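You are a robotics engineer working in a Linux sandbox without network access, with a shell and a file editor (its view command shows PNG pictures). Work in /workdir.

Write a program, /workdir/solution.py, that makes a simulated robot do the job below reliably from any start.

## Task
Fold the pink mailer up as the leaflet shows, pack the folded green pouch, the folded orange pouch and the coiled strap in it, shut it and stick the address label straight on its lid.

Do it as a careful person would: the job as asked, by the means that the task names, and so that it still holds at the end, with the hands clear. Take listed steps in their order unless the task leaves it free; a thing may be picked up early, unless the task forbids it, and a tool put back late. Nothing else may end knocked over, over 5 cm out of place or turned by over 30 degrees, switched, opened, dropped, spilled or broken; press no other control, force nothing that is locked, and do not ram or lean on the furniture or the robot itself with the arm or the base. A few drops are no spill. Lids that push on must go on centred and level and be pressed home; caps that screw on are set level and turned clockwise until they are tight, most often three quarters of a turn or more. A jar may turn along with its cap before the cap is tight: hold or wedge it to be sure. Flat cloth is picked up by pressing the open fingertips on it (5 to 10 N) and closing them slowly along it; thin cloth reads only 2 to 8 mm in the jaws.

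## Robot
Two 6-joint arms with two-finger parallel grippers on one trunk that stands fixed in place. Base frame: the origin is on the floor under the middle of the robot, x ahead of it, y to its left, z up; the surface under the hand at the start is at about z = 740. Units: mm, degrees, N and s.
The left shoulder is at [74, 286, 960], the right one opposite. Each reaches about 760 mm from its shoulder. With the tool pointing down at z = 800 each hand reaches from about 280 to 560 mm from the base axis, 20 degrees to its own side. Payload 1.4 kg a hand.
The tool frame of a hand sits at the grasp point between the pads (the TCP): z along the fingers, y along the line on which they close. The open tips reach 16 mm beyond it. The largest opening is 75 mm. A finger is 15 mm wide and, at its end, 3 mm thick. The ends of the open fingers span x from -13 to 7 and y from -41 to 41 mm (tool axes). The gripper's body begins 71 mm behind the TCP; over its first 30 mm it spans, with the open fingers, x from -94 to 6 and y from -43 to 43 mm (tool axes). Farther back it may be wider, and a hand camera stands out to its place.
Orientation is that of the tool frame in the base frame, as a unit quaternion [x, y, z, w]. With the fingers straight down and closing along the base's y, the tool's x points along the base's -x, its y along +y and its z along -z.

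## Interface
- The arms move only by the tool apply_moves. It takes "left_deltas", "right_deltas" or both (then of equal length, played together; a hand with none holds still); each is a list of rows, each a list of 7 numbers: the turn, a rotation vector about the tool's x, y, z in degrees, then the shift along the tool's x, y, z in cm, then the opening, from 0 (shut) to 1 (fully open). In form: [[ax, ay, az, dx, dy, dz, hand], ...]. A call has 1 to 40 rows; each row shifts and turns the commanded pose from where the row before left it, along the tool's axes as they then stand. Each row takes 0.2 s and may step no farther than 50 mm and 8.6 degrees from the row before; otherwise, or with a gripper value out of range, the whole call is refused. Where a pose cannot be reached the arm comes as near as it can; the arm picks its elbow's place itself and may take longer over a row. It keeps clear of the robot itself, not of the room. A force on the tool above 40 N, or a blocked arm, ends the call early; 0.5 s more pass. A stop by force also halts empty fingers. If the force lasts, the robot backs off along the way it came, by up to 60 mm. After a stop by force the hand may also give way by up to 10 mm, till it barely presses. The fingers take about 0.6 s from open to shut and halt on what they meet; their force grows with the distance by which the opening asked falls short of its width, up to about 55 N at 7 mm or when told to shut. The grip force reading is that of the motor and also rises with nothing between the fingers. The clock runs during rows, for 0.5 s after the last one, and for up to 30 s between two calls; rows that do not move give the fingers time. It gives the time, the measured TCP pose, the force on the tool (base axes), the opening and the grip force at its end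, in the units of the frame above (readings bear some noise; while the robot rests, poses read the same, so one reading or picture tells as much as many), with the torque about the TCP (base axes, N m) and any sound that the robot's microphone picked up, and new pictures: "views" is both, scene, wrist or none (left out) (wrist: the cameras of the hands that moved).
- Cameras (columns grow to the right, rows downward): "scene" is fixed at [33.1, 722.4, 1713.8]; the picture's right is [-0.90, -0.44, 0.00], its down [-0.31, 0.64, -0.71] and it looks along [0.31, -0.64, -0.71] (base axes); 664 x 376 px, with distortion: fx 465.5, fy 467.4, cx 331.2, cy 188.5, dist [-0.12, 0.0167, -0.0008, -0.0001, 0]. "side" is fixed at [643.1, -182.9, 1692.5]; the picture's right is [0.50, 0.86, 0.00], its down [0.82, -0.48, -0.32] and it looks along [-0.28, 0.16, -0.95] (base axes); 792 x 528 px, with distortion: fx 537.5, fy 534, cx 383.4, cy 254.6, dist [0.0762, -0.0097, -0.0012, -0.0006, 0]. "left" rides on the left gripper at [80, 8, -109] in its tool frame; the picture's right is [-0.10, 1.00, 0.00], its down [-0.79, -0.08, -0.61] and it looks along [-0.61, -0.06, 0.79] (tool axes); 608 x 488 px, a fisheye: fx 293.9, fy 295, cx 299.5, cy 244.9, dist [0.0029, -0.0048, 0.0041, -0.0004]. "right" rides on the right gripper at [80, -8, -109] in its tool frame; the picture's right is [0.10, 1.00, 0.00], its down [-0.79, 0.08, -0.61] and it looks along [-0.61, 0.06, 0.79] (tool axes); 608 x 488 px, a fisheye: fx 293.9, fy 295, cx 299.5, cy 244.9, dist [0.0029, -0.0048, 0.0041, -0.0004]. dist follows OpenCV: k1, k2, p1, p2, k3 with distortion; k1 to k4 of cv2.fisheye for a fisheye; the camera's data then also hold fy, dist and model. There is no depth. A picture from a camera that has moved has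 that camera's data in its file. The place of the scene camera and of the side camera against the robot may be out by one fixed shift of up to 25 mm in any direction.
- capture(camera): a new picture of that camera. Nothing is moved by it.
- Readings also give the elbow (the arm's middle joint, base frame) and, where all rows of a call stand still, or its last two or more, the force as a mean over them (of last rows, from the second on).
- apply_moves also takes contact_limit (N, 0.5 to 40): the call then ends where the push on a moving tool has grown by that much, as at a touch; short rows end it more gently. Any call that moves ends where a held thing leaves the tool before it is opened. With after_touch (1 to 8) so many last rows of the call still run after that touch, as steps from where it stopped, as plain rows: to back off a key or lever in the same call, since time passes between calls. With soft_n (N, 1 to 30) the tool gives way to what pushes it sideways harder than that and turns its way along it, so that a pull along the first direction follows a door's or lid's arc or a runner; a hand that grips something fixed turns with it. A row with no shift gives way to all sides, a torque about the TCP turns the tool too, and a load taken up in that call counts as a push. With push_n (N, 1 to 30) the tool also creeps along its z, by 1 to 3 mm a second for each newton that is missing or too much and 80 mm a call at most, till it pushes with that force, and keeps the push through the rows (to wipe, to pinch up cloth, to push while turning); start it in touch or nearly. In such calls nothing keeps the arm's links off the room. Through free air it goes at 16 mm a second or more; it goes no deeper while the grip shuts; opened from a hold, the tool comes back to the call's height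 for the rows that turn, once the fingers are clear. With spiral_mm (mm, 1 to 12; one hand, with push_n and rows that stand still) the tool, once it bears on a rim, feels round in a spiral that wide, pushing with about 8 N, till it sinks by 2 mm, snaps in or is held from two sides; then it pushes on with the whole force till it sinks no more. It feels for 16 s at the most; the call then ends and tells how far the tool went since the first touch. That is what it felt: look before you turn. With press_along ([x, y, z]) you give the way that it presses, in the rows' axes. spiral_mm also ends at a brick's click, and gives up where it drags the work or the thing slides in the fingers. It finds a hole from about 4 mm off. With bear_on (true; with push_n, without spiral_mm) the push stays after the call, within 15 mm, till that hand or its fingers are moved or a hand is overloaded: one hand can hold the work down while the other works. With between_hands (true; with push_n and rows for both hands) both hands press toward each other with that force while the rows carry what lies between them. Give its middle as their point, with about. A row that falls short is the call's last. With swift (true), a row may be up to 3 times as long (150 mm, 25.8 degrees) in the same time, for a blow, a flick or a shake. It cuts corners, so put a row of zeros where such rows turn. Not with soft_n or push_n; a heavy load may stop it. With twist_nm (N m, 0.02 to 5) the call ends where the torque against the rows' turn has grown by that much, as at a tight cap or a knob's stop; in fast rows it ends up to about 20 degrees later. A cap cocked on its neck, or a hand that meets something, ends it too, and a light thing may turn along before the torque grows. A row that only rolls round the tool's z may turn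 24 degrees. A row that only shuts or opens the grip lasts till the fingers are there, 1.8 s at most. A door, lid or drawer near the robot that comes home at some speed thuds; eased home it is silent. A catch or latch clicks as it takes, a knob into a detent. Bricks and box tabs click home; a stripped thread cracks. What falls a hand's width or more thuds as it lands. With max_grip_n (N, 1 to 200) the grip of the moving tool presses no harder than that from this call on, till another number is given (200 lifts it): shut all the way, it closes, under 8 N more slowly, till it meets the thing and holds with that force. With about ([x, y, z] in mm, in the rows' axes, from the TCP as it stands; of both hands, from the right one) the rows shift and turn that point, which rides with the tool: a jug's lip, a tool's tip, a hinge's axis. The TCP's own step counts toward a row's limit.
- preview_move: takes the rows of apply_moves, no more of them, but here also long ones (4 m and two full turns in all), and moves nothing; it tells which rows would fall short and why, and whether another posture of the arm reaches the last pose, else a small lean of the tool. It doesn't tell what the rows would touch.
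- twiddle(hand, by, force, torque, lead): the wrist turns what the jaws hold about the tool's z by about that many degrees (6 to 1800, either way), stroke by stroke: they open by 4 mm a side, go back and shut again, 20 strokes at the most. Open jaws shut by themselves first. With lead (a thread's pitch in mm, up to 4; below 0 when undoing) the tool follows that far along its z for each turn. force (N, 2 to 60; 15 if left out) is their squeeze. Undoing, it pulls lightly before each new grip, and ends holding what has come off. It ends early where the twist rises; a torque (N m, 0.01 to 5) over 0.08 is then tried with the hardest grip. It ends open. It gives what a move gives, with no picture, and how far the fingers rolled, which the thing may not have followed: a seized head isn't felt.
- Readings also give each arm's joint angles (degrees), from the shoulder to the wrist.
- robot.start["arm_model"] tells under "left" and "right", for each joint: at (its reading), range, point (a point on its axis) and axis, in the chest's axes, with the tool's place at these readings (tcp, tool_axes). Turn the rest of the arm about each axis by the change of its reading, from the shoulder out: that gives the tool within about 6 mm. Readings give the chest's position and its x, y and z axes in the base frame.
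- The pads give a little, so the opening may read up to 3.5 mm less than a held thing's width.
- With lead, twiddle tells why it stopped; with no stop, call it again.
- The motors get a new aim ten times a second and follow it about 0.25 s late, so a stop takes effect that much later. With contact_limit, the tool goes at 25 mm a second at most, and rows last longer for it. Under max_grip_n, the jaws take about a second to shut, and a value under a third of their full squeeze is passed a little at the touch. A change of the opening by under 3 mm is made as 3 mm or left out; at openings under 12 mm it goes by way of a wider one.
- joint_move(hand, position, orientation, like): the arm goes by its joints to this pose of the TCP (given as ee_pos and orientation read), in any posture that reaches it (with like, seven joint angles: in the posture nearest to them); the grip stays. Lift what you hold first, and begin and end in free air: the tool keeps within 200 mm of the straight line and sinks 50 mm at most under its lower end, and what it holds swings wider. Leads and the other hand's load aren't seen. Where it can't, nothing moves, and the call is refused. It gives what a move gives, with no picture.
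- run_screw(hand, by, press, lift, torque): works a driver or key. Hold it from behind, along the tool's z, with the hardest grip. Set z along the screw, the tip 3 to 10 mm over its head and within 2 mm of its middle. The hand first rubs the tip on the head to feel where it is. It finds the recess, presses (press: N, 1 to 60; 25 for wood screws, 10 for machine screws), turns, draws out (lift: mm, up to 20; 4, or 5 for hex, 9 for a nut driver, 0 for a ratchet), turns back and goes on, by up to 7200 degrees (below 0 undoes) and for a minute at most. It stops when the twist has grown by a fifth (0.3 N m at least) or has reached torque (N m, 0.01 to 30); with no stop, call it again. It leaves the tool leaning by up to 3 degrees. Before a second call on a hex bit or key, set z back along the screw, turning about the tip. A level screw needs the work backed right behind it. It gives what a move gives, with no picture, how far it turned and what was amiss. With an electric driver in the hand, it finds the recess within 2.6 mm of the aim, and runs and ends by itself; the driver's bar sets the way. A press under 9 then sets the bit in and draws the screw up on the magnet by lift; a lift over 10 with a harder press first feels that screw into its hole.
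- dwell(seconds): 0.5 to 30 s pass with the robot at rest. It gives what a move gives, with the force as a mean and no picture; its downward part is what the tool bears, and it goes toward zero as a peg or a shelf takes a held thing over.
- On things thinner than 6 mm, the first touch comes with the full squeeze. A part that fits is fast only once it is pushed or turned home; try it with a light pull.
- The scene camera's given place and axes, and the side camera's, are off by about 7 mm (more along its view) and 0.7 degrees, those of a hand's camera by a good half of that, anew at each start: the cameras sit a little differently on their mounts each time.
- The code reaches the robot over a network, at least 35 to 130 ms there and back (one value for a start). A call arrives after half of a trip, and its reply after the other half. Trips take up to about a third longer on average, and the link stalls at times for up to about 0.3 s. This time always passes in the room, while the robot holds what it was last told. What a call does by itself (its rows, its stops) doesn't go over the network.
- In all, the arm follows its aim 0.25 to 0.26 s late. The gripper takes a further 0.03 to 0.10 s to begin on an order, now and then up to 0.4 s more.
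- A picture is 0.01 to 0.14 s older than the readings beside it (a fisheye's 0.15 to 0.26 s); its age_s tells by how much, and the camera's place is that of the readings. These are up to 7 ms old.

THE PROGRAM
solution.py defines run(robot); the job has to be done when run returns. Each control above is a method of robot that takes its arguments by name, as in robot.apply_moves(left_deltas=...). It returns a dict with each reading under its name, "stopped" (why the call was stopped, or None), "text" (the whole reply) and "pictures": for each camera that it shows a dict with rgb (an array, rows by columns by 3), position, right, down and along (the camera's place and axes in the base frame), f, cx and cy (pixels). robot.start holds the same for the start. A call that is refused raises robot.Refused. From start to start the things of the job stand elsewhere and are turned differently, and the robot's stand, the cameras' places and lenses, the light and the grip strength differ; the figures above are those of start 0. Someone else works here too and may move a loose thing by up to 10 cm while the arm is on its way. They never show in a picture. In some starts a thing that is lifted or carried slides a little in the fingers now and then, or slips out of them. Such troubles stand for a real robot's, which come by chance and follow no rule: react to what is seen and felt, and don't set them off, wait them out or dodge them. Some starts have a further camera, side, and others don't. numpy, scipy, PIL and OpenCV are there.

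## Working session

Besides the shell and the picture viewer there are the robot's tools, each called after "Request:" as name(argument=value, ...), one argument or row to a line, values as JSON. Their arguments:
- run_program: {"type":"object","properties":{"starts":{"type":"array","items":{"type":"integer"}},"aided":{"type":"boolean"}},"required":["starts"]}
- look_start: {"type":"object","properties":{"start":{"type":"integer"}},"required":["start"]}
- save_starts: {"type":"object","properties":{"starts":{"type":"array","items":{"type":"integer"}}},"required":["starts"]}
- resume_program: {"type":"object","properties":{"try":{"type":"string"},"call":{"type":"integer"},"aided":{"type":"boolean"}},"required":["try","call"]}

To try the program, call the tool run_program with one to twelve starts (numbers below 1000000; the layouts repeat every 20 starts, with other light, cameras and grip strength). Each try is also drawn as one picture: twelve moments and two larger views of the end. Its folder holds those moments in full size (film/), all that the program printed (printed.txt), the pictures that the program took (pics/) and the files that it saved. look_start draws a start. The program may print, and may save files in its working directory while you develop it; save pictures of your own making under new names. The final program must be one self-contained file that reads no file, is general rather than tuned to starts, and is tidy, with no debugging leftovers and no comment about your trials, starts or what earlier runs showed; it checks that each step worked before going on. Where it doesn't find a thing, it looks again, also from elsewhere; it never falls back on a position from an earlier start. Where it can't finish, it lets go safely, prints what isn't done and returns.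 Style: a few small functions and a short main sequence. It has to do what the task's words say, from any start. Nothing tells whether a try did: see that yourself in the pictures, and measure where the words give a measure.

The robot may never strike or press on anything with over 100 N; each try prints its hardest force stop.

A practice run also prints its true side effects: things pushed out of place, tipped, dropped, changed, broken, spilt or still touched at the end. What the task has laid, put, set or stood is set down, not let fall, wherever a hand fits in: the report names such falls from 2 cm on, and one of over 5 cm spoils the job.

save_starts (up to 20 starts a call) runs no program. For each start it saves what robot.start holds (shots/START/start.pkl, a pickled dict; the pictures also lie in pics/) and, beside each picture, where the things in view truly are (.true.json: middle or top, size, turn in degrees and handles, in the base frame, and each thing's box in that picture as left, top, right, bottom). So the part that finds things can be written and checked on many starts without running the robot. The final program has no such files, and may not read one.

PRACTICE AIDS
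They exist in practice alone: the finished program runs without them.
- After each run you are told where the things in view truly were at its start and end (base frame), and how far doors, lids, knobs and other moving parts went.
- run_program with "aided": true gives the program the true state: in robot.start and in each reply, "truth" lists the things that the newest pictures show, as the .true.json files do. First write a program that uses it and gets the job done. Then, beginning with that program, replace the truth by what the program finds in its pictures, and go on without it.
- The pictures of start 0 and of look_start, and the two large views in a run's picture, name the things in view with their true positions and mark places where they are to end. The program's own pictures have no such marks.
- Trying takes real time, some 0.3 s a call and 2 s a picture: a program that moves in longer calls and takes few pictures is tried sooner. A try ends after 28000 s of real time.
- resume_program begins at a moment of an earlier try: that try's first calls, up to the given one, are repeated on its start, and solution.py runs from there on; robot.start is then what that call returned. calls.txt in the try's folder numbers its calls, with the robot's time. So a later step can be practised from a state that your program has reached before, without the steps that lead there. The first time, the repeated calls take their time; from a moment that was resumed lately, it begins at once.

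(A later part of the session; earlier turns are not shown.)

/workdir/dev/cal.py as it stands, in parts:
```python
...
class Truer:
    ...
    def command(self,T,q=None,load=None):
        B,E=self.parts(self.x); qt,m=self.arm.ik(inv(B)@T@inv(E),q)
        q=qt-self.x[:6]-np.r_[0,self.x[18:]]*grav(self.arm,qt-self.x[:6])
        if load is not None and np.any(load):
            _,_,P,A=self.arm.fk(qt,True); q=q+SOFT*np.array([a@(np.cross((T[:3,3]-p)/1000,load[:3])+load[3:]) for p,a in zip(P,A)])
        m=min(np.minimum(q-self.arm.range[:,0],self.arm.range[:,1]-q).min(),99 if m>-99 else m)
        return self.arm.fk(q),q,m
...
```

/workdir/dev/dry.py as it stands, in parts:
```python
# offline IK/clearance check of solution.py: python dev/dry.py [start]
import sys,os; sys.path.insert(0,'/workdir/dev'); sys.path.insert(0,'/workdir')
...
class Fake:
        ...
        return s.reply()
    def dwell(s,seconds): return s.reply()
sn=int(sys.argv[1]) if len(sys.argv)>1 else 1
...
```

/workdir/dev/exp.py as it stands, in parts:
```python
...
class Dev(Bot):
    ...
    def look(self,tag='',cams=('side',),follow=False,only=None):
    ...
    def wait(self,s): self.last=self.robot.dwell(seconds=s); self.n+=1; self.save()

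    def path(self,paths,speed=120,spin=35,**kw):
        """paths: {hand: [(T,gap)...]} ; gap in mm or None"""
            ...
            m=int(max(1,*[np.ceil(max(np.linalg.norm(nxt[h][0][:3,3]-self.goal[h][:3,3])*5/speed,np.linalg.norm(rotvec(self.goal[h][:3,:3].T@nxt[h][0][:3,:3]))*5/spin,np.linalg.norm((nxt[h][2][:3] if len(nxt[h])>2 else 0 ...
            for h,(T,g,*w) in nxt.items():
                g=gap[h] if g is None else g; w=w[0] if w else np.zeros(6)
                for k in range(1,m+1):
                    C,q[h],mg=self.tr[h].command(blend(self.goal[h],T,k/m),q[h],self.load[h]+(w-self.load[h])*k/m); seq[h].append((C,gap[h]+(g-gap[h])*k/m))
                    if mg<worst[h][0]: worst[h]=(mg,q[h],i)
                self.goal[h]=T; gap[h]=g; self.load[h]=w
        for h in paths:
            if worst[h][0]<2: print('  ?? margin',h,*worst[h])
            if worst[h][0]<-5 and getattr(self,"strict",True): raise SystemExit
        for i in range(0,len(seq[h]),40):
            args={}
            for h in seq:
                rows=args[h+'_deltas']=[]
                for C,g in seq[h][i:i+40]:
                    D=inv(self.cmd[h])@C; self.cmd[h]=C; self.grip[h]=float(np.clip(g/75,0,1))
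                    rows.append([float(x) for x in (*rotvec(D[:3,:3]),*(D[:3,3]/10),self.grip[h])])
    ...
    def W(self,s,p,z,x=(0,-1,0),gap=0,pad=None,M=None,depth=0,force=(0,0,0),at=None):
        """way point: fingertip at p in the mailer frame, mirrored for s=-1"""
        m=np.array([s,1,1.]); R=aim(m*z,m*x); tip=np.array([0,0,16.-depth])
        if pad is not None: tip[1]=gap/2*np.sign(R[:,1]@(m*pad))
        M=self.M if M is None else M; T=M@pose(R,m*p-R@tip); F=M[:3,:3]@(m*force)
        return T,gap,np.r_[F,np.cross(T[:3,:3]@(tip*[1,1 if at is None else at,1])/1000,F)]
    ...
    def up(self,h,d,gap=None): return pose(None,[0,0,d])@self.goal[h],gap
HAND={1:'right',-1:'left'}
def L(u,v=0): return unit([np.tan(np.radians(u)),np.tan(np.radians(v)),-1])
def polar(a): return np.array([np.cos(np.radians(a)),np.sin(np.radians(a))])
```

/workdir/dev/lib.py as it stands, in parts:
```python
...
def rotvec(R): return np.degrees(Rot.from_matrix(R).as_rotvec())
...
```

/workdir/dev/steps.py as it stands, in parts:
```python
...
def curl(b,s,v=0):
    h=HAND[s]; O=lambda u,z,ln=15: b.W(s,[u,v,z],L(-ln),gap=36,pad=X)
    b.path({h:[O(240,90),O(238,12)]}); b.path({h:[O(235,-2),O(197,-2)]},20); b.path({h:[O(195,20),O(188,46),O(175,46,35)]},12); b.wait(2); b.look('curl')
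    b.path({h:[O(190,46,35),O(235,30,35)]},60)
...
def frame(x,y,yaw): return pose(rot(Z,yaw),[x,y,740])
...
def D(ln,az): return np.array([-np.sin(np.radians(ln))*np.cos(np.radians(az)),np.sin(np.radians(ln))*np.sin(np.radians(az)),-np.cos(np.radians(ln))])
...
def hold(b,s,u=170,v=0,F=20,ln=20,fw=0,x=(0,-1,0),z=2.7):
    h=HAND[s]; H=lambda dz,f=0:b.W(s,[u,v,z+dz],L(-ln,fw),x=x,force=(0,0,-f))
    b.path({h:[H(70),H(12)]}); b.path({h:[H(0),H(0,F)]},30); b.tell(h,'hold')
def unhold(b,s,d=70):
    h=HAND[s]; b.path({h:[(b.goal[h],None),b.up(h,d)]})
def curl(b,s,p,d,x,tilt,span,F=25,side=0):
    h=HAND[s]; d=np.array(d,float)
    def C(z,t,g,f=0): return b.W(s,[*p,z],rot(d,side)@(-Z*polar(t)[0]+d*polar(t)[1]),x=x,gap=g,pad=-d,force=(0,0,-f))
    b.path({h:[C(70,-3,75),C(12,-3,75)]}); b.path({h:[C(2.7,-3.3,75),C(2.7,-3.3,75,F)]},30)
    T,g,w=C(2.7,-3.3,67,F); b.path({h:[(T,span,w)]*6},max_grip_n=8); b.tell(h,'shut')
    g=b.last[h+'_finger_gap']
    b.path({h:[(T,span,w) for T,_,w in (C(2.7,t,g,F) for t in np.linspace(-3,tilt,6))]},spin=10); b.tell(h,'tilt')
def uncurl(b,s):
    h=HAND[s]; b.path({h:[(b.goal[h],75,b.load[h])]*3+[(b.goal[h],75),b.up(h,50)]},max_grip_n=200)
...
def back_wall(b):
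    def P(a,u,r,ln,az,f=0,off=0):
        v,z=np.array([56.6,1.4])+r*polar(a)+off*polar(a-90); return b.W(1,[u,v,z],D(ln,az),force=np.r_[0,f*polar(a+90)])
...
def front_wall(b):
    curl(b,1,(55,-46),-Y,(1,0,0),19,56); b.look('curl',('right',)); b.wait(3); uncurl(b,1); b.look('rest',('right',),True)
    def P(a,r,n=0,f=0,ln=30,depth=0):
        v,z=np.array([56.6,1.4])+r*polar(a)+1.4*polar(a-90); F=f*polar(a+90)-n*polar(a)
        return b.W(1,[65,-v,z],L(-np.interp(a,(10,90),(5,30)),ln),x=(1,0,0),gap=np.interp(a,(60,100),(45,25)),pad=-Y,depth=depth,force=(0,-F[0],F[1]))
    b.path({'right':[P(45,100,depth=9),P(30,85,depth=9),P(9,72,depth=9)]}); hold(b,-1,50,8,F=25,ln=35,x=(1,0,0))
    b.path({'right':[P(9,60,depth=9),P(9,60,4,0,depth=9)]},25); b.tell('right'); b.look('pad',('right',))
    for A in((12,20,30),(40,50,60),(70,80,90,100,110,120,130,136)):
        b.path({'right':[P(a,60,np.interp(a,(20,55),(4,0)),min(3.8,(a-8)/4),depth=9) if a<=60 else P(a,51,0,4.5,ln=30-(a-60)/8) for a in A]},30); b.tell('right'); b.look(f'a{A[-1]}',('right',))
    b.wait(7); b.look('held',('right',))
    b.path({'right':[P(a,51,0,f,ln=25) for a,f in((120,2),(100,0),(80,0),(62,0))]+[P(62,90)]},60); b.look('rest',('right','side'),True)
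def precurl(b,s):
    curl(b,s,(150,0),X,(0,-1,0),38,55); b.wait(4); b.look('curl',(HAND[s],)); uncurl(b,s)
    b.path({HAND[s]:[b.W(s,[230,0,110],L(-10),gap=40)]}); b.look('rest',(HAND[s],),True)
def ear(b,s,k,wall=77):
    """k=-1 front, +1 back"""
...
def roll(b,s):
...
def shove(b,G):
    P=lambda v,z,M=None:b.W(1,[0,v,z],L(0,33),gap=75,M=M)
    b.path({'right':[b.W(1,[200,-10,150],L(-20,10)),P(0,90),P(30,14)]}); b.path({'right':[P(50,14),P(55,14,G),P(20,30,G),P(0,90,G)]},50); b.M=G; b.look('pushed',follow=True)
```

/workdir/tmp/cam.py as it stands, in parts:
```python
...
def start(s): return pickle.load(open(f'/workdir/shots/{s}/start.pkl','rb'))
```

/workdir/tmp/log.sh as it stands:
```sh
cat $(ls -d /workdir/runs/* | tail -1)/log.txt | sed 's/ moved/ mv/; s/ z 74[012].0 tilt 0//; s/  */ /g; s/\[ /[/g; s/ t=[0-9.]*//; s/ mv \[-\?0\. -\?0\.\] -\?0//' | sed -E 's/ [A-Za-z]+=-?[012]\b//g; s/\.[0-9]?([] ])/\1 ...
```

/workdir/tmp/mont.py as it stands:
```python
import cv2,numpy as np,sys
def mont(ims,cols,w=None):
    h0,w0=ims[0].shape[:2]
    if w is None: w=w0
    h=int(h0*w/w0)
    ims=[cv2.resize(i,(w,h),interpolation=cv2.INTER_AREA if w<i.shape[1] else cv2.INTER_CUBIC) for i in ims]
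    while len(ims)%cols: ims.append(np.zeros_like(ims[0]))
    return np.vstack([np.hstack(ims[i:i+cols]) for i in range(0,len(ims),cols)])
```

View /workdir/tmp/o.png

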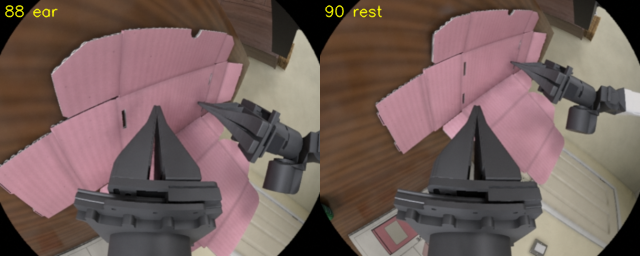

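```bash
cd /workdir
python - <<'E'
s=open('dev/steps.py').read()
s=s.replace("def C(z,t,g,f=0): return b.W(s,[*p,z],rot(d,side)@(-Z*polar(t)[0]+d*polar(t)[1]),x=x,gap=g,pad=-d,force=(0,0,-f))","def C(z,t,g,f=0): return b.W(s,[*p,z],rot(d,side)@(-Z*polar(t)[0]+d*polar(t)[1]),x=x,gap=g,pad=-d,force=(0,0,-f),at=np.interp(t,(-3,3),(.35,1)))")
s=s.replace("F=25,side=0)","F=23,side=0)").replace("-3.3","-3")
s=s.replace("curl(b,1,(55,-46),-Y,(1,0,0),19,56); b.look('curl',('right',)); b.wait(3)","curl(b,1,(72,-46),-Y,(1,0,0),17,56,F=21); b.look('curl',('right',)); b.wait(5)")
s=s.replace("L(0,33),gap=75","L(0,42),gap=75")
s=s.replace("def P(a,r,n=0,f=0,ln=30,depth=0)","def P(a,r,n=0,f=0,ln=28,depth=0)").replace("[P(45,100,depth=9),P(30,85,depth=9),P(9,72,depth=9)]","[P(60,80,ln=10,depth=9),P(30,78,depth=9),P(8,70,depth=9)]").replace("[P(9,60,depth=9),P(9,60,4,0,depth=9)]","[P(8,60,depth=9),P(8,60,4,0,depth=9)]")
s+='''def probe(b,h,T):
    """text of preview for going to T"""
    C=b.tr[h].command(T)[0]; D_=inv(b.cmd[h])@C
    t=b.robot.preview_move(**{h+'_deltas':[[float(x) for x in(*rotvec(D_[:3,:3]),*(D_[:3,3]/10),.6)]]})['text']; b.n+=1
    return t
'''
open('dev/steps.py','w').write(s)
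s=open('dev/exp.py').read()
s=s.replace("            if worst[h][0]<2: print('  ?? margin',h,*worst[h])","            if worst[h][0]<7: print('  ?? margin',self.n,h,*worst[h])")
open('dev/exp.py','w').write(s)
s=open('dev/dry.py').read()
s=s.replace("    def dwell(","    def preview_move(s,**k): return {'text':''}\n    def dwell(")
open('dev/dry.py','w').write(s)
E
cat > solution.py <<'E'
import sys; sys.path.insert(0,'/workdir/dev')
from steps import *
def run(robot):
    b=Dev(robot,('032_start1',10))
    precurl(b,1); precurl(b,-1)
    back_wall(b); unhold(b,-1)
    b.path({'left':[b.W(-1,[260,0,140],L(-20))],'right':[b.W(1,[260,0,170],L(-20))]})
    shove(b,frame(402,b.M[1,3],-90))
    front_wall(b)
    b.path({'right':[b.W(1,[130,-100,110],D(30,50))]})
    ear(b,1,-1); ear(b,1,1)
    roll(b,1)
    b.path({'right':[b.up('right',80),b.W(1,[200,-80,120],L(0),x=(1,0,0))]})
    for ln in(20,30,40):
        for y in(-20,-80):
            print(ln,y,[x for x in range(230,321,15) if 'body' in probe(b,'right',b.W(1,[-y,x,5],L(-5,ln),x=(1,0,0),gap=45,pad=-Y,M=frame(0,0,-90))[0])])
E
python dev/dry.py 1
```

```text
20 -20 []
20 -80 []
30 -20 []
30 -80 []
40 -20 []
40 -80 []
dry done 157
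```

Request:
resume_program(
  try="032_start1",
  call=10,
  aided=true,
)

```text
start 1: the program ran to its end; ended at 251 s after 147 calls; force stops 1, the hardest at 43 N; side effects: post box is still touched; picture: runs/035_start1/film.png
truly, at the start (base frame, mm): pink mailer middle [390.0, 30.0, 741.0], turned -79.0 degrees; folded green pouch middle [590.0, -368.0, 749.0], turned -75.0 degrees; pink mailer inside top [394.0, 31.0, 743.0], turned -79.0 degrees; folded orange pouch middle [447.0, -394.0, 749.0], turned 95.0 degrees; coiled strap middle [584.0, -140.0, 749.0], turned -96.0 degrees; address label middle [617.0, 230.0, 815.0], turned -74.0 degrees; pink mailer left inner wall middle [353.0, 220.0, 741.0], turned to 0.0 degrees (shut 90.0, open 0.0); pink mailer left wall top middle [359.0, 188.0, 741.0], turned to 0.0 degrees (shut 90.0, open 0.0); pink mailer left outer wall middle [366.0, 154.0, 741.0], turned to -0.0 degrees (shut 90.0, open 0.0); pink mailer left front ear middle [283.0, 129.0, 741.0], turned to -0.0 degrees (shut 90.0, open 0.0); pink mailer left back ear middle [452.0, 162.0, 741.0], turned to 0.0 degrees (shut 90.0, open 0.0); pink mailer left lid wing middle [539.0, 168.0, 741.0], turned to 0.0 degrees (shut 90.0, open 0.0)
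truly, at the end (base frame, mm): pink mailer middle [401.0, 26.0, 741.0], turned -90.0 degrees; folded green pouch middle [590.0, -368.0, 749.0], turned -75.0 degrees; pink mailer inside top [405.0, 26.0, 743.0], turned -90.0 degrees; folded orange pouch middle [447.0, -394.0, 749.0], turned 95.0 degrees; coiled strap middle [484.0, -491.0, 749.0], turned -134.0 degrees; address label middle [617.0, 230.0, 815.0], turned -74.0 degrees; pink mailer left outer wall middle [402.0, 153.0, 742.0], turned to 0.1 degrees (shut 90.0, open 0.0); pink mailer back wall middle [478.0, 26.0, 764.0], turned to 48.1 degrees (shut 90.0, open 0.0); pink mailer left back ear middle [478.0, 143.0, 763.0], turned to -1.2 degrees (shut 90.0, open 0.0); pink mailer front wall middle [314.0, 27.0, 744.0], turned to 4.9 degrees (shut 90.0, open 0.0); pink mailer left wall top middle [402.0, 187.0, 742.0], turned to 1.0 degrees (shut 90.0, open 0.0); pink mailer left front ear middle [316.0, 144.0, 745.0], turned to 1.2 degrees (shut 90.0, open 0.0); pink mailer right inner wall middle [400.0, -95.0, 836.0], turned to 7.9 degrees (shut 90.0, open 0.0); pink mailer left inner wall middle [402.0, 218.0, 752.0], turned to 19.2 degrees (shut 90.0, open 0.0); pink mailer right wall top middle [400.0, -89.0, 803.0], turned to 1.5 degrees (shut 90.0, open 0.0); pink mailer lid middle [535.0, 26.0, 828.0], turned to 0.2 degrees (shut 90.0, open 0.0)
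truly, parts that move: pink mailer left inner wall turns from 90 (shut) to 0 (open) degrees: 0 at the start, 0 to 41.4 on the way, 19.2 at the end; pink mailer left wall top turns from 90 (shut) to 0 (open) degrees: 0 at the start, 0 to 2.4 on the way, 1 at the end; pink mailer left outer wall turns from 90 (shut) to 0 (open) degrees: -0 at the start, -0.1 to 0.7 on the way, 0.1 at the end; pink mailer left front ear turns from 90 (shut) to 0 (open) degrees: -0 at the start, -0 to 1.4 on the way, 1.2 at the end; pink mailer left back ear turns from 90 (shut) to 0 (open) degrees: 0 at the start, -2.5 to 7.4 on the way, -1.2 at the end; pink mailer left lid wing turns from 90 (shut) to 0 (open) degrees: 0 at the start, 0 to 0 on the way, 0 at the end; pink mailer right back ear turns from 90 (shut) to 0 (open) degrees: 0.2 at the start, -1.3 to 156.6 on the way, 113.7 at the end; pink mailer right wall top turns from 90 (shut) to 0 (open) degrees: 0 at the start, 0 to 7.1 on the way, 1.5 at the end
```

```bash
cd /workdir; sh tmp/log.sh | grep -v "^\[[345][0-9]\]"; tail -6 runs/035_start1/log.txt; python tmp/show.py last all 86-9999 5 320
```

```text
[13] shut r tip [189 0 -2] err [6 0 -3] [0 -1 0 ] F [0 0 23] gap 72.2
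[14] tilt r tip [175 0 17 ] err [-3 0 -7] [0 1 -0] F [-0 0 20] gap 56.6
[16] curl mv [-2 0] 0 | Rinn=5
[19] rest mv [-2 0] 0 | Rinn=5
[22] shut l tip [-188 -0 -0] err [-5 -0 -1] [0 1 -0] F [-0 -0 25] gap 71.0
[23] tilt l tip [-178 -0 19 ] err [-0 -0 -5] [0 0 0] F [-1 -0 22 ] gap 59.2
[25] curl mv [1 1] 0 | Linn=41 Rinn=5
[28] rest mv [1 1] 0 | Linn=19 Rinn=5
[62] shut r tip [74 -84 -2] err [2 -4 -3] [-1 -0 -0] F [-0 -1 20] gap 70.7
[63] tilt r tip [74 -81 8] err [2 -1 -4] [0 -1 0] F [-0 -1 20 ] gap 67.7
[64] curl mv [-0 -1] 0 | bwall=67 fwall=22 Linn=19 Rinn=5
 . 66 ["right hand out of reach, approached as far as the arm can: row 1 (row 1: the arm can't take that pose from this posture; short by 0 mm and 4 degrees)"]
 !! None
[67] rest mv [0 2] 1 | bwall=68 fwall=7 Linn=19 Rinn=5
[70] hold l tip [-56 3 -2] err [-6 -4 -5] [-0 1 0] F [-1 -0 28 ] gap 0.0
 . 71 ['stopped in row 2 (right hand): the force on the tool passed its limit at 43 N (the readings are from after the stop); the commanded pose is now the measured one']
 !! stopped in row 2 (right hand): the force on the tool passed its limit at 43 N (the readings are from after the stop); the commanded pose is now the measured one
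[71] r tip [70 -88 20] err [0 0 0] [0 0 0] F [-1 -1 2] gap 44.8
[72] pad mv [-2 0] -2 | bwall=68 Linn=19
[73] r tip [50 -62 42] err [-13 22 9] [4 4 -1] F [-1 0 -0] gap 44.8
[74] a30 mv [-3 0] -2 | bwall=68 fwall=5 Linn=19
[75] r tip [49 -41 65] err [-12 22 9] [3 4 -1] F [-1 0 -3] gap 44.8
[76] a60 mv [-3 0] -2 | bwall=68 fwall=5 Linn=19
[77] r tip [68 -2 30] err [3 6 -12] [0 0 -1] F [0 0 1] gap 24.8
[78] a136 mv [-3 0] -2 | bwall=68 fwall=5
[80] held mv [-3 0] -2 | bwall=68 fwall=5
[83] rest mv [-3 0] -2 | bwall=68 fwall=5 Linn=19
 . 85 ["right hand out of reach, approached as far as the arm can: row 5 (row 5: the arm would meet the robot's body; short by 6 mm and 2 degrees)"]
 !! None
 . 86 ["right hand out of reach, approached as far as the arm can: row 1 (row 1: the arm would meet the robot's body; short by 13 mm and 0 degrees)"]
 !! None
[86] r tip [196 -108 80] err [0 0 0] [0 0 0] F [-0 -1 0] gap 0.0
[88] ear | bwall=68 fwall=5 Linn=19
[90] rest | bwall=68 fwall=5 Rinn=5
[92] r tip [70 36 42 ] err [-1 5 8] [1 1 -0] F [1 -0 2] gap 0.0
[94] ear mv [-4 1] 1 | bwall=63 fwall=5 Rbear=116
[96] rest mv [-4 2] 1 | bwall=63 fwall=5 Rbear=65 Rinn=5
[98] r tip [205 -3 1] err [5 1 -1] [0 -0 -0] F [3 1 -0] gap 0.0
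[99] under mv [-5 2] 1 | bwall=63 fwall=5 Rinn=8
[100] r tip [81 -11 92 ] err [1 -6 -1] [-0 0 0] F [1 0 1] gap 0.0
[101] up mv [-7 1] 0 | bwall=63 fwall=5 Rbear=90 Rinn=13 Rout=90 Rtop=6
[102] r tip [74 -11 68] err [12 -6 -5] [-1 -2 -0] F [4 -1 2] gap 0.0
[103] over mv [-7 1] 0 | bwall=62 fwall=5 Rbear=118 Rinn=8 Rout=102 Rtop=3
[104] r tip [97 -11 60] err [-0 -6 15] [-0 0 0] F [2 -2 11] gap 71.8
[105] down mv [-7 1] -1 | bwall=55 fwall=5 Rbear=157 Rinn=8 Rout=116 Rtop=4
[106] r tip [65 -10 52] err [-18 -5 24] [-0 4 1] F [0 -2 13 ] gap 29.6
[107] in mv [-7 1] 0 | bwall=38 fwall=5 Rbear=155 Rinn=8 Rout=128 Rtop=7
[108] r tip [55 -6 51] err [-36 -1 26] [0 7 2] F [-2 -4 10] gap 10.7
[109] near mv [-7 3] 0 | bwall=30 fwall=5 Rbear=148 Rinn=8 Rout=131 Rtop=5
[110] r tip [87 -3 28] err [-5 1 3] [0 1 -0] F [-0 -0 0] gap 0.0
[111] pinch mv [-7 3] 0 | bwall=41 fwall=5 Rbear=112 Rinn=8 Rout=106
[114] open mv [-8 3] 0 | bwall=43 fwall=5 Rbear=114 Rinn=8 Rout=106
20 -20 []
20 -80 []
30 -20 [230]
30 -80 [230]
40 -20 [230, 245, 260]
40 -80 [230, 245, 260]
20 -20 []
20 -80 []
30 -20 [230]
30 -80 [230]
40 -20 [230, 245, 260]
40 -80 [230, 245, 260]
/workdir/runs/035_start1 13
```

View /workdir/tmp/o.png

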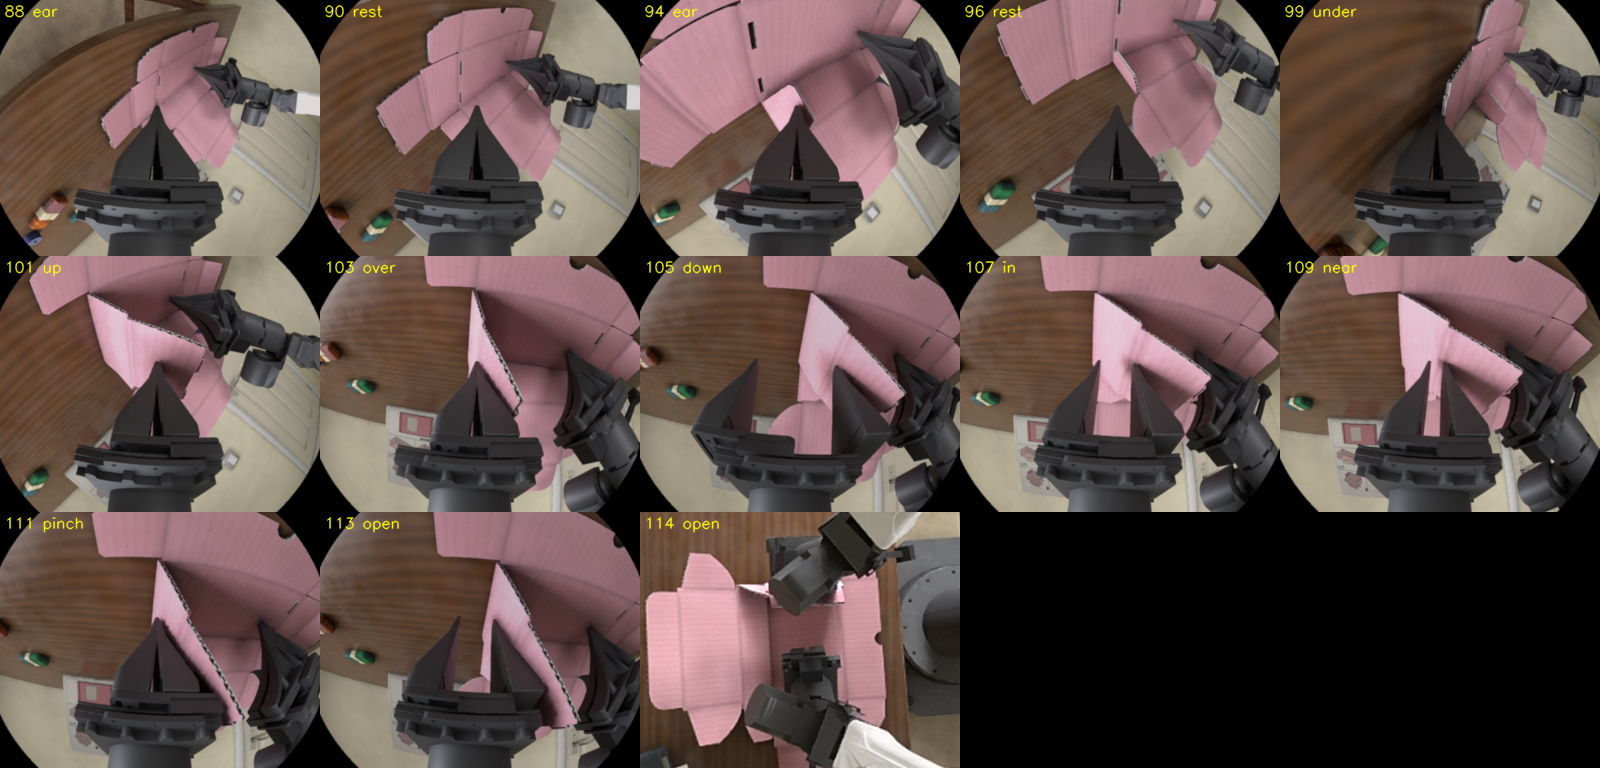

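```bash
cd /workdir
python - <<'E'
import sys,pickle; sys.path.insert(0,'dev')
from steps import *
s0=pickle.load(open('shots/1/start.pkl','rb')); A={h:Arm(s0,h) for h in HANDS}
for run,n,h in (('031',34,'right'),('032',45,'right'),('033',64,'right'),('034',63,'right'),('035',63,'right'),('035',14,'right'),('035',23,'left'),('030',17,'right')):
    S=pickle.load(open(f'runs/{run}_start1/states.pkl','rb')); cmd,grip,goal,M,last=S[n]; q=np.array(last[h+'_joint angles'])[J]
    qc=A[h].ik(cmd[h],q)[0]; print(run,n,qc,qc-q,last[h+'_grasp_force'],S[n-1][4][h+'_grasp_force'])
E
cat > solution.py <<'E'
import sys; sys.path.insert(0,'/workdir/dev')
from steps import *
def study(b,s,p,d,x,tilts,grip,F):
    h=HAND[s]; d=np.array(d,float)
    def C(z,t,g,f=0): return b.W(s,[*p,z],-Z*polar(t)[0]+d*polar(t)[1],x=x,gap=g,pad=-d,force=(0,0,-f),at=np.interp(t,(-3,3),(.35,1)))
    b.path({h:[C(50,-3,75),C(12,-3,75)]}); b.path({h:[C(2.7,-3,75),C(2.7,-3,75,F)]},30)
    T,g,w=C(2.7,-3,69,F); b.path({h:[(T,45,w)]*8},max_grip_n=grip); g=b.last[h+'_finger_gap']; out=[(g,b.last[h+'_grasp_force'])]
    for t in tilts:
        T,_,w=C(2.7,t,g,F); b.path({h:[(T,45,w)]},spin=12); out.append((t,b.last[h+'_finger_gap'],b.last[h+'_grasp_force']))
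    print(s,grip,F,out); b.look('end',(h,)); uncurl(b,s)
    hold(b,s,210,F=8,ln=0); b.wait(2); unhold(b,s,50); b.look('flat',(h,),True)
def run(robot):
    b=Dev(robot,('032_start1',10))
    for grip,F in((4,23),(6,23),(8,23),(6,16)):
        for s in(1,-1): study(b,s,(151,0),X,(0,-1,0),(5,15,25,35),grip,F)
E
```

```text
031 34 [ 45.5  59.7  80.8  54.   74.4 -46.1] [-0.4  5.9  2.5 -8.2 -0.4 -2.5] 8.1 5.1
032 45 [ 51.7  44.5 110.2  31.7  86.4 -41.7] [ 0.   6.   3.3  1.1 -5.9  0.4] 10.1 0.0
033 64 [ 45.7  55.   86.7  53.6  77.7 -54.7] [-0.3  4.7  1.9 -6.1 -1.4 -1.5] 0.1 10.9
034 63 [ 45.7  57.5  86.4  50.1  76.7 -47.7] [-0.3  6.9  2.7 -6.8 -2.1 -2.1] 6.4 10.0
035 63 [ 44.2  53.8  90.3  48.9  78.  -48.4] [-0.5  5.8  1.9 -4.9 -3.1 -1.9] 6.0 5.3
035 14 [ 36.   58.9  85.9  51.1 117.3  45. ] [  0.    5.1   2.  -11.6  -4.2   2.7] 0.0 5.2
035 23 [ 32.2  61.   82.4  55.1 115.   41.8] [ -0.    5.2   1.3 -14.6  -4.9   3.7] 9.8 7.2
030 17 [ 34.1  59.7  83.7  50.9 116.3  40.6] [  0.2   5.7   2.  -10.5  -4.3   2.3] 4.2 5.5
```

Request:
resume_program(
  try="032_start1",
  call=10,
  aided=true,
)

```text
start 1: the program ran to its end; ended at 227 s after 112 calls; force stops 0; side effects: none; picture: runs/036_start1/film.png
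truly, at the start (base frame, mm): pink mailer middle [390.0, 30.0, 741.0], turned -79.0 degrees; folded green pouch middle [590.0, -368.0, 749.0], turned -75.0 degrees; pink mailer inside top [394.0, 31.0, 743.0], turned -79.0 degrees; folded orange pouch middle [447.0, -394.0, 749.0], turned 95.0 degrees; coiled strap middle [584.0, -140.0, 749.0], turned -96.0 degrees; address label middle [617.0, 230.0, 815.0], turned -74.0 degrees; pink mailer left inner wall middle [353.0, 220.0, 741.0], turned to 0.0 degrees (shut 90.0, open 0.0); pink mailer left wall top middle [359.0, 188.0, 741.0], turned to 0.0 degrees (shut 90.0, open 0.0); pink mailer left outer wall middle [366.0, 154.0, 741.0], turned to -0.0 degrees (shut 90.0, open 0.0); pink mailer left front ear middle [283.0, 129.0, 741.0], turned to -0.0 degrees (shut 90.0, open 0.0); pink mailer left back ear middle [452.0, 162.0, 741.0], turned to 0.0 degrees (shut 90.0, open 0.0); pink mailer left lid wing middle [539.0, 168.0, 741.0], turned to 0.0 degrees (shut 90.0, open 0.0)
truly, at the end (base frame, mm): pink mailer middle [363.0, 4.0, 742.0], turned -89.0 degrees; folded green pouch middle [590.0, -368.0, 749.0], turned -75.0 degrees; pink mailer inside top [367.0, 4.0, 743.0], turned -89.0 degrees; folded orange pouch middle [447.0, -394.0, 749.0], turned 95.0 degrees; coiled strap middle [484.0, -491.0, 749.0], turned -134.0 degrees; address label middle [617.0, 230.0, 815.0], turned -74.0 degrees; pink mailer right inner wall middle [367.0, -189.0, 748.0], turned to 14.5 degrees (shut 90.0, open 0.0); pink mailer left inner wall middle [358.0, 197.0, 749.0], turned to 15.0 degrees (shut 90.0, open 0.0); pink mailer right wall top middle [366.0, -156.0, 742.0], turned to -1.4 degrees (shut 90.0, open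 0.0); pink mailer left wall top middle [359.0, 164.0, 742.0], turned to -1.4 degrees (shut 90.0, open 0.0); pink mailer right outer wall middle [365.0, -123.0, 742.0], turned to 0.1 degrees (shut 90.0, open 0.0); pink mailer left outer wall middle [360.0, 130.0, 742.0], turned to 0.1 degrees (shut 90.0, open 0.0); pink mailer right front ear middle [280.0, -115.0, 742.0], turned to 0.0 degrees (shut 90.0, open 0.0); pink mailer left front ear middle [274.0, 119.0, 742.0], turned to 0.1 degrees (shut 90.0, open 0.0); pink mailer right back ear middle [451.0, -112.0, 742.0], turned to 0.2 degrees (shut 90.0, open 0.0); pink mailer left back ear middle [446.0, 123.0, 742.0], turned to 0.1 degrees (shut 90.0, open 0.0)
truly, parts that move: pink mailer left inner wall turns from 90 (shut) to 0 (open) degrees: 0 at the start, 0 to 50.8 on the way, 15 at the end; pink mailer left wall top turns from 90 (shut) to 0 (open) degrees: 0 at the start, -5.1 to 13.2 on the way, -1.4 at the end; pink mailer left outer wall turns from 90 (shut) to 0 (open) degrees: -0 at the start, -1.5 to 0.2 on the way, 0.1 at the end; pink mailer left front ear turns from 90 (shut) to 0 (open) degrees: -0 at the start, -0 to 0.1 on the way, 0.1 at the end; pink mailer left back ear turns from 90 (shut) to 0 (open) degrees: 0 at the start, 0 to 0.1 on the way, 0.1 at the end; pink mailer left lid wing turns from 90 (shut) to 0 (open) degrees: 0 at the start, 0 to 0.1 on the way, 0.1 at the end; pink mailer right back ear turns from 90 (shut) to 0 (open) degrees: 0.2 at the start, 0.2 to 0.2 on the way, 0.2 at the end; pink mailer right wall top turns from 90 (shut) to 0 (open) degrees: 0 at the start, -5 to 13.5 on the way, -1.4 at the end
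```

```bash
cd /workdir; grep -v hold runs/036_start1/log.txt | sed 's/ z 74[012].0 tilt 0//; s/  */ /g; s/ t=[0-9.]*//' | cut -c1-150
```

```text
1 4 23 [(71.8, 3.8), (5, 69.2, 5.8), (15, 68.8, 3.2), (25, 65.9, 8.3), (35, 51.8, 0.0)]
[18] end moved [-2. 0.] 0 | Rinn=7
[24] flat moved [-2. 0.] 0 | Rinn=6 Rtop=-1
-1 4 23 [(72.9, 7.0), (5, 69.6, 5.1), (15, 69.2, 3.0), (25, 63.6, 4.3), (35, 45.5, 0.1)]
[32] end moved [2. 1.] 0 | Linn=5 Rinn=6 Rtop=-1
[38] flat moved [2. 1.] 0 | Linn=4 Ltop=-1 Rinn=6 Rtop=-1
1 6 23 [(72.9, 5.3), (5, 68.5, 4.2), (15, 65.9, 8.0), (25, 65.1, 5.1), (35, 59.9, 7.0)]
[46] end moved [-2. 0.] 0 | Linn=4 Ltop=-1 Rinn=40 Rtop=4
[52] flat moved [-2. 0.] 0 | Linn=4 Ltop=-1 Rinn=11 Rtop=-1
-1 6 23 [(72.5, 6.8), (5, 67.3, 17.9), (15, 67.0, 2.6), (25, 66.2, 4.6), (35, 62.5, 5.8)]
[60] end moved [0. 0.] 0 | Linn=36 Ltop=11 Rinn=11 Rtop=-1
[66] flat moved [-0. -1.] 0 | Linn=10 Ltop=-1 Rinn=11 Rtop=-1
1 8 23 [(72.5, 5.0), (5, 66.2, 10.5), (15, 65.5, 6.7), (25, 62.2, 6.8), (35, 58.8, 4.6)]
[74] end moved [-1. 1.] 0 | Linn=10 Ltop=-1 Rinn=44 Rtop=5
[80] flat moved [-1. 0.] 0 | Linn=10 Ltop=-1 Rinn=13 Rtop=-1
-1 8 23 [(72.9, 4.7), (5, 65.9, 13.3), (15, 62.5, 10.9), (25, 61.8, 7.8), (35, 55.9, 5.0)]
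[88] end moved [2. 1.] 0 | Linn=48 Rinn=13 Rtop=-1
[94] flat moved [2. 1.] 0 | Linn=14 Ltop=-1 Rinn=13 Rtop=-1
1 6 16 [(69.9, 4.1), (5, 63.6, 6.6), (15, 59.2, 0.0), (25, 54.0, 6.6), (35, 54.0, 6.7)]
[102] end moved [-2. 0.] 0 | Linn=15 Ltop=-1 Rinn=50
[108] flat moved [-2. -1.] 0 | Linn=15 Ltop=-1 Rinn=14 Rtop=-1
-1 6 16 [(72.5, 4.2), (5, 66.2, 7.1), (15, 62.5, 6.6), (25, 58.5, 4.0), (35, 55.1, 3.1)]
[116] end moved [3. 0.9] 0 | Linn=51 Ltop=1 Rinn=14 Rtop=-1
[122] flat moved [3. 0.9] 0 | Linn=15 Ltop=-1 Rinn=14 Rtop=-1
```

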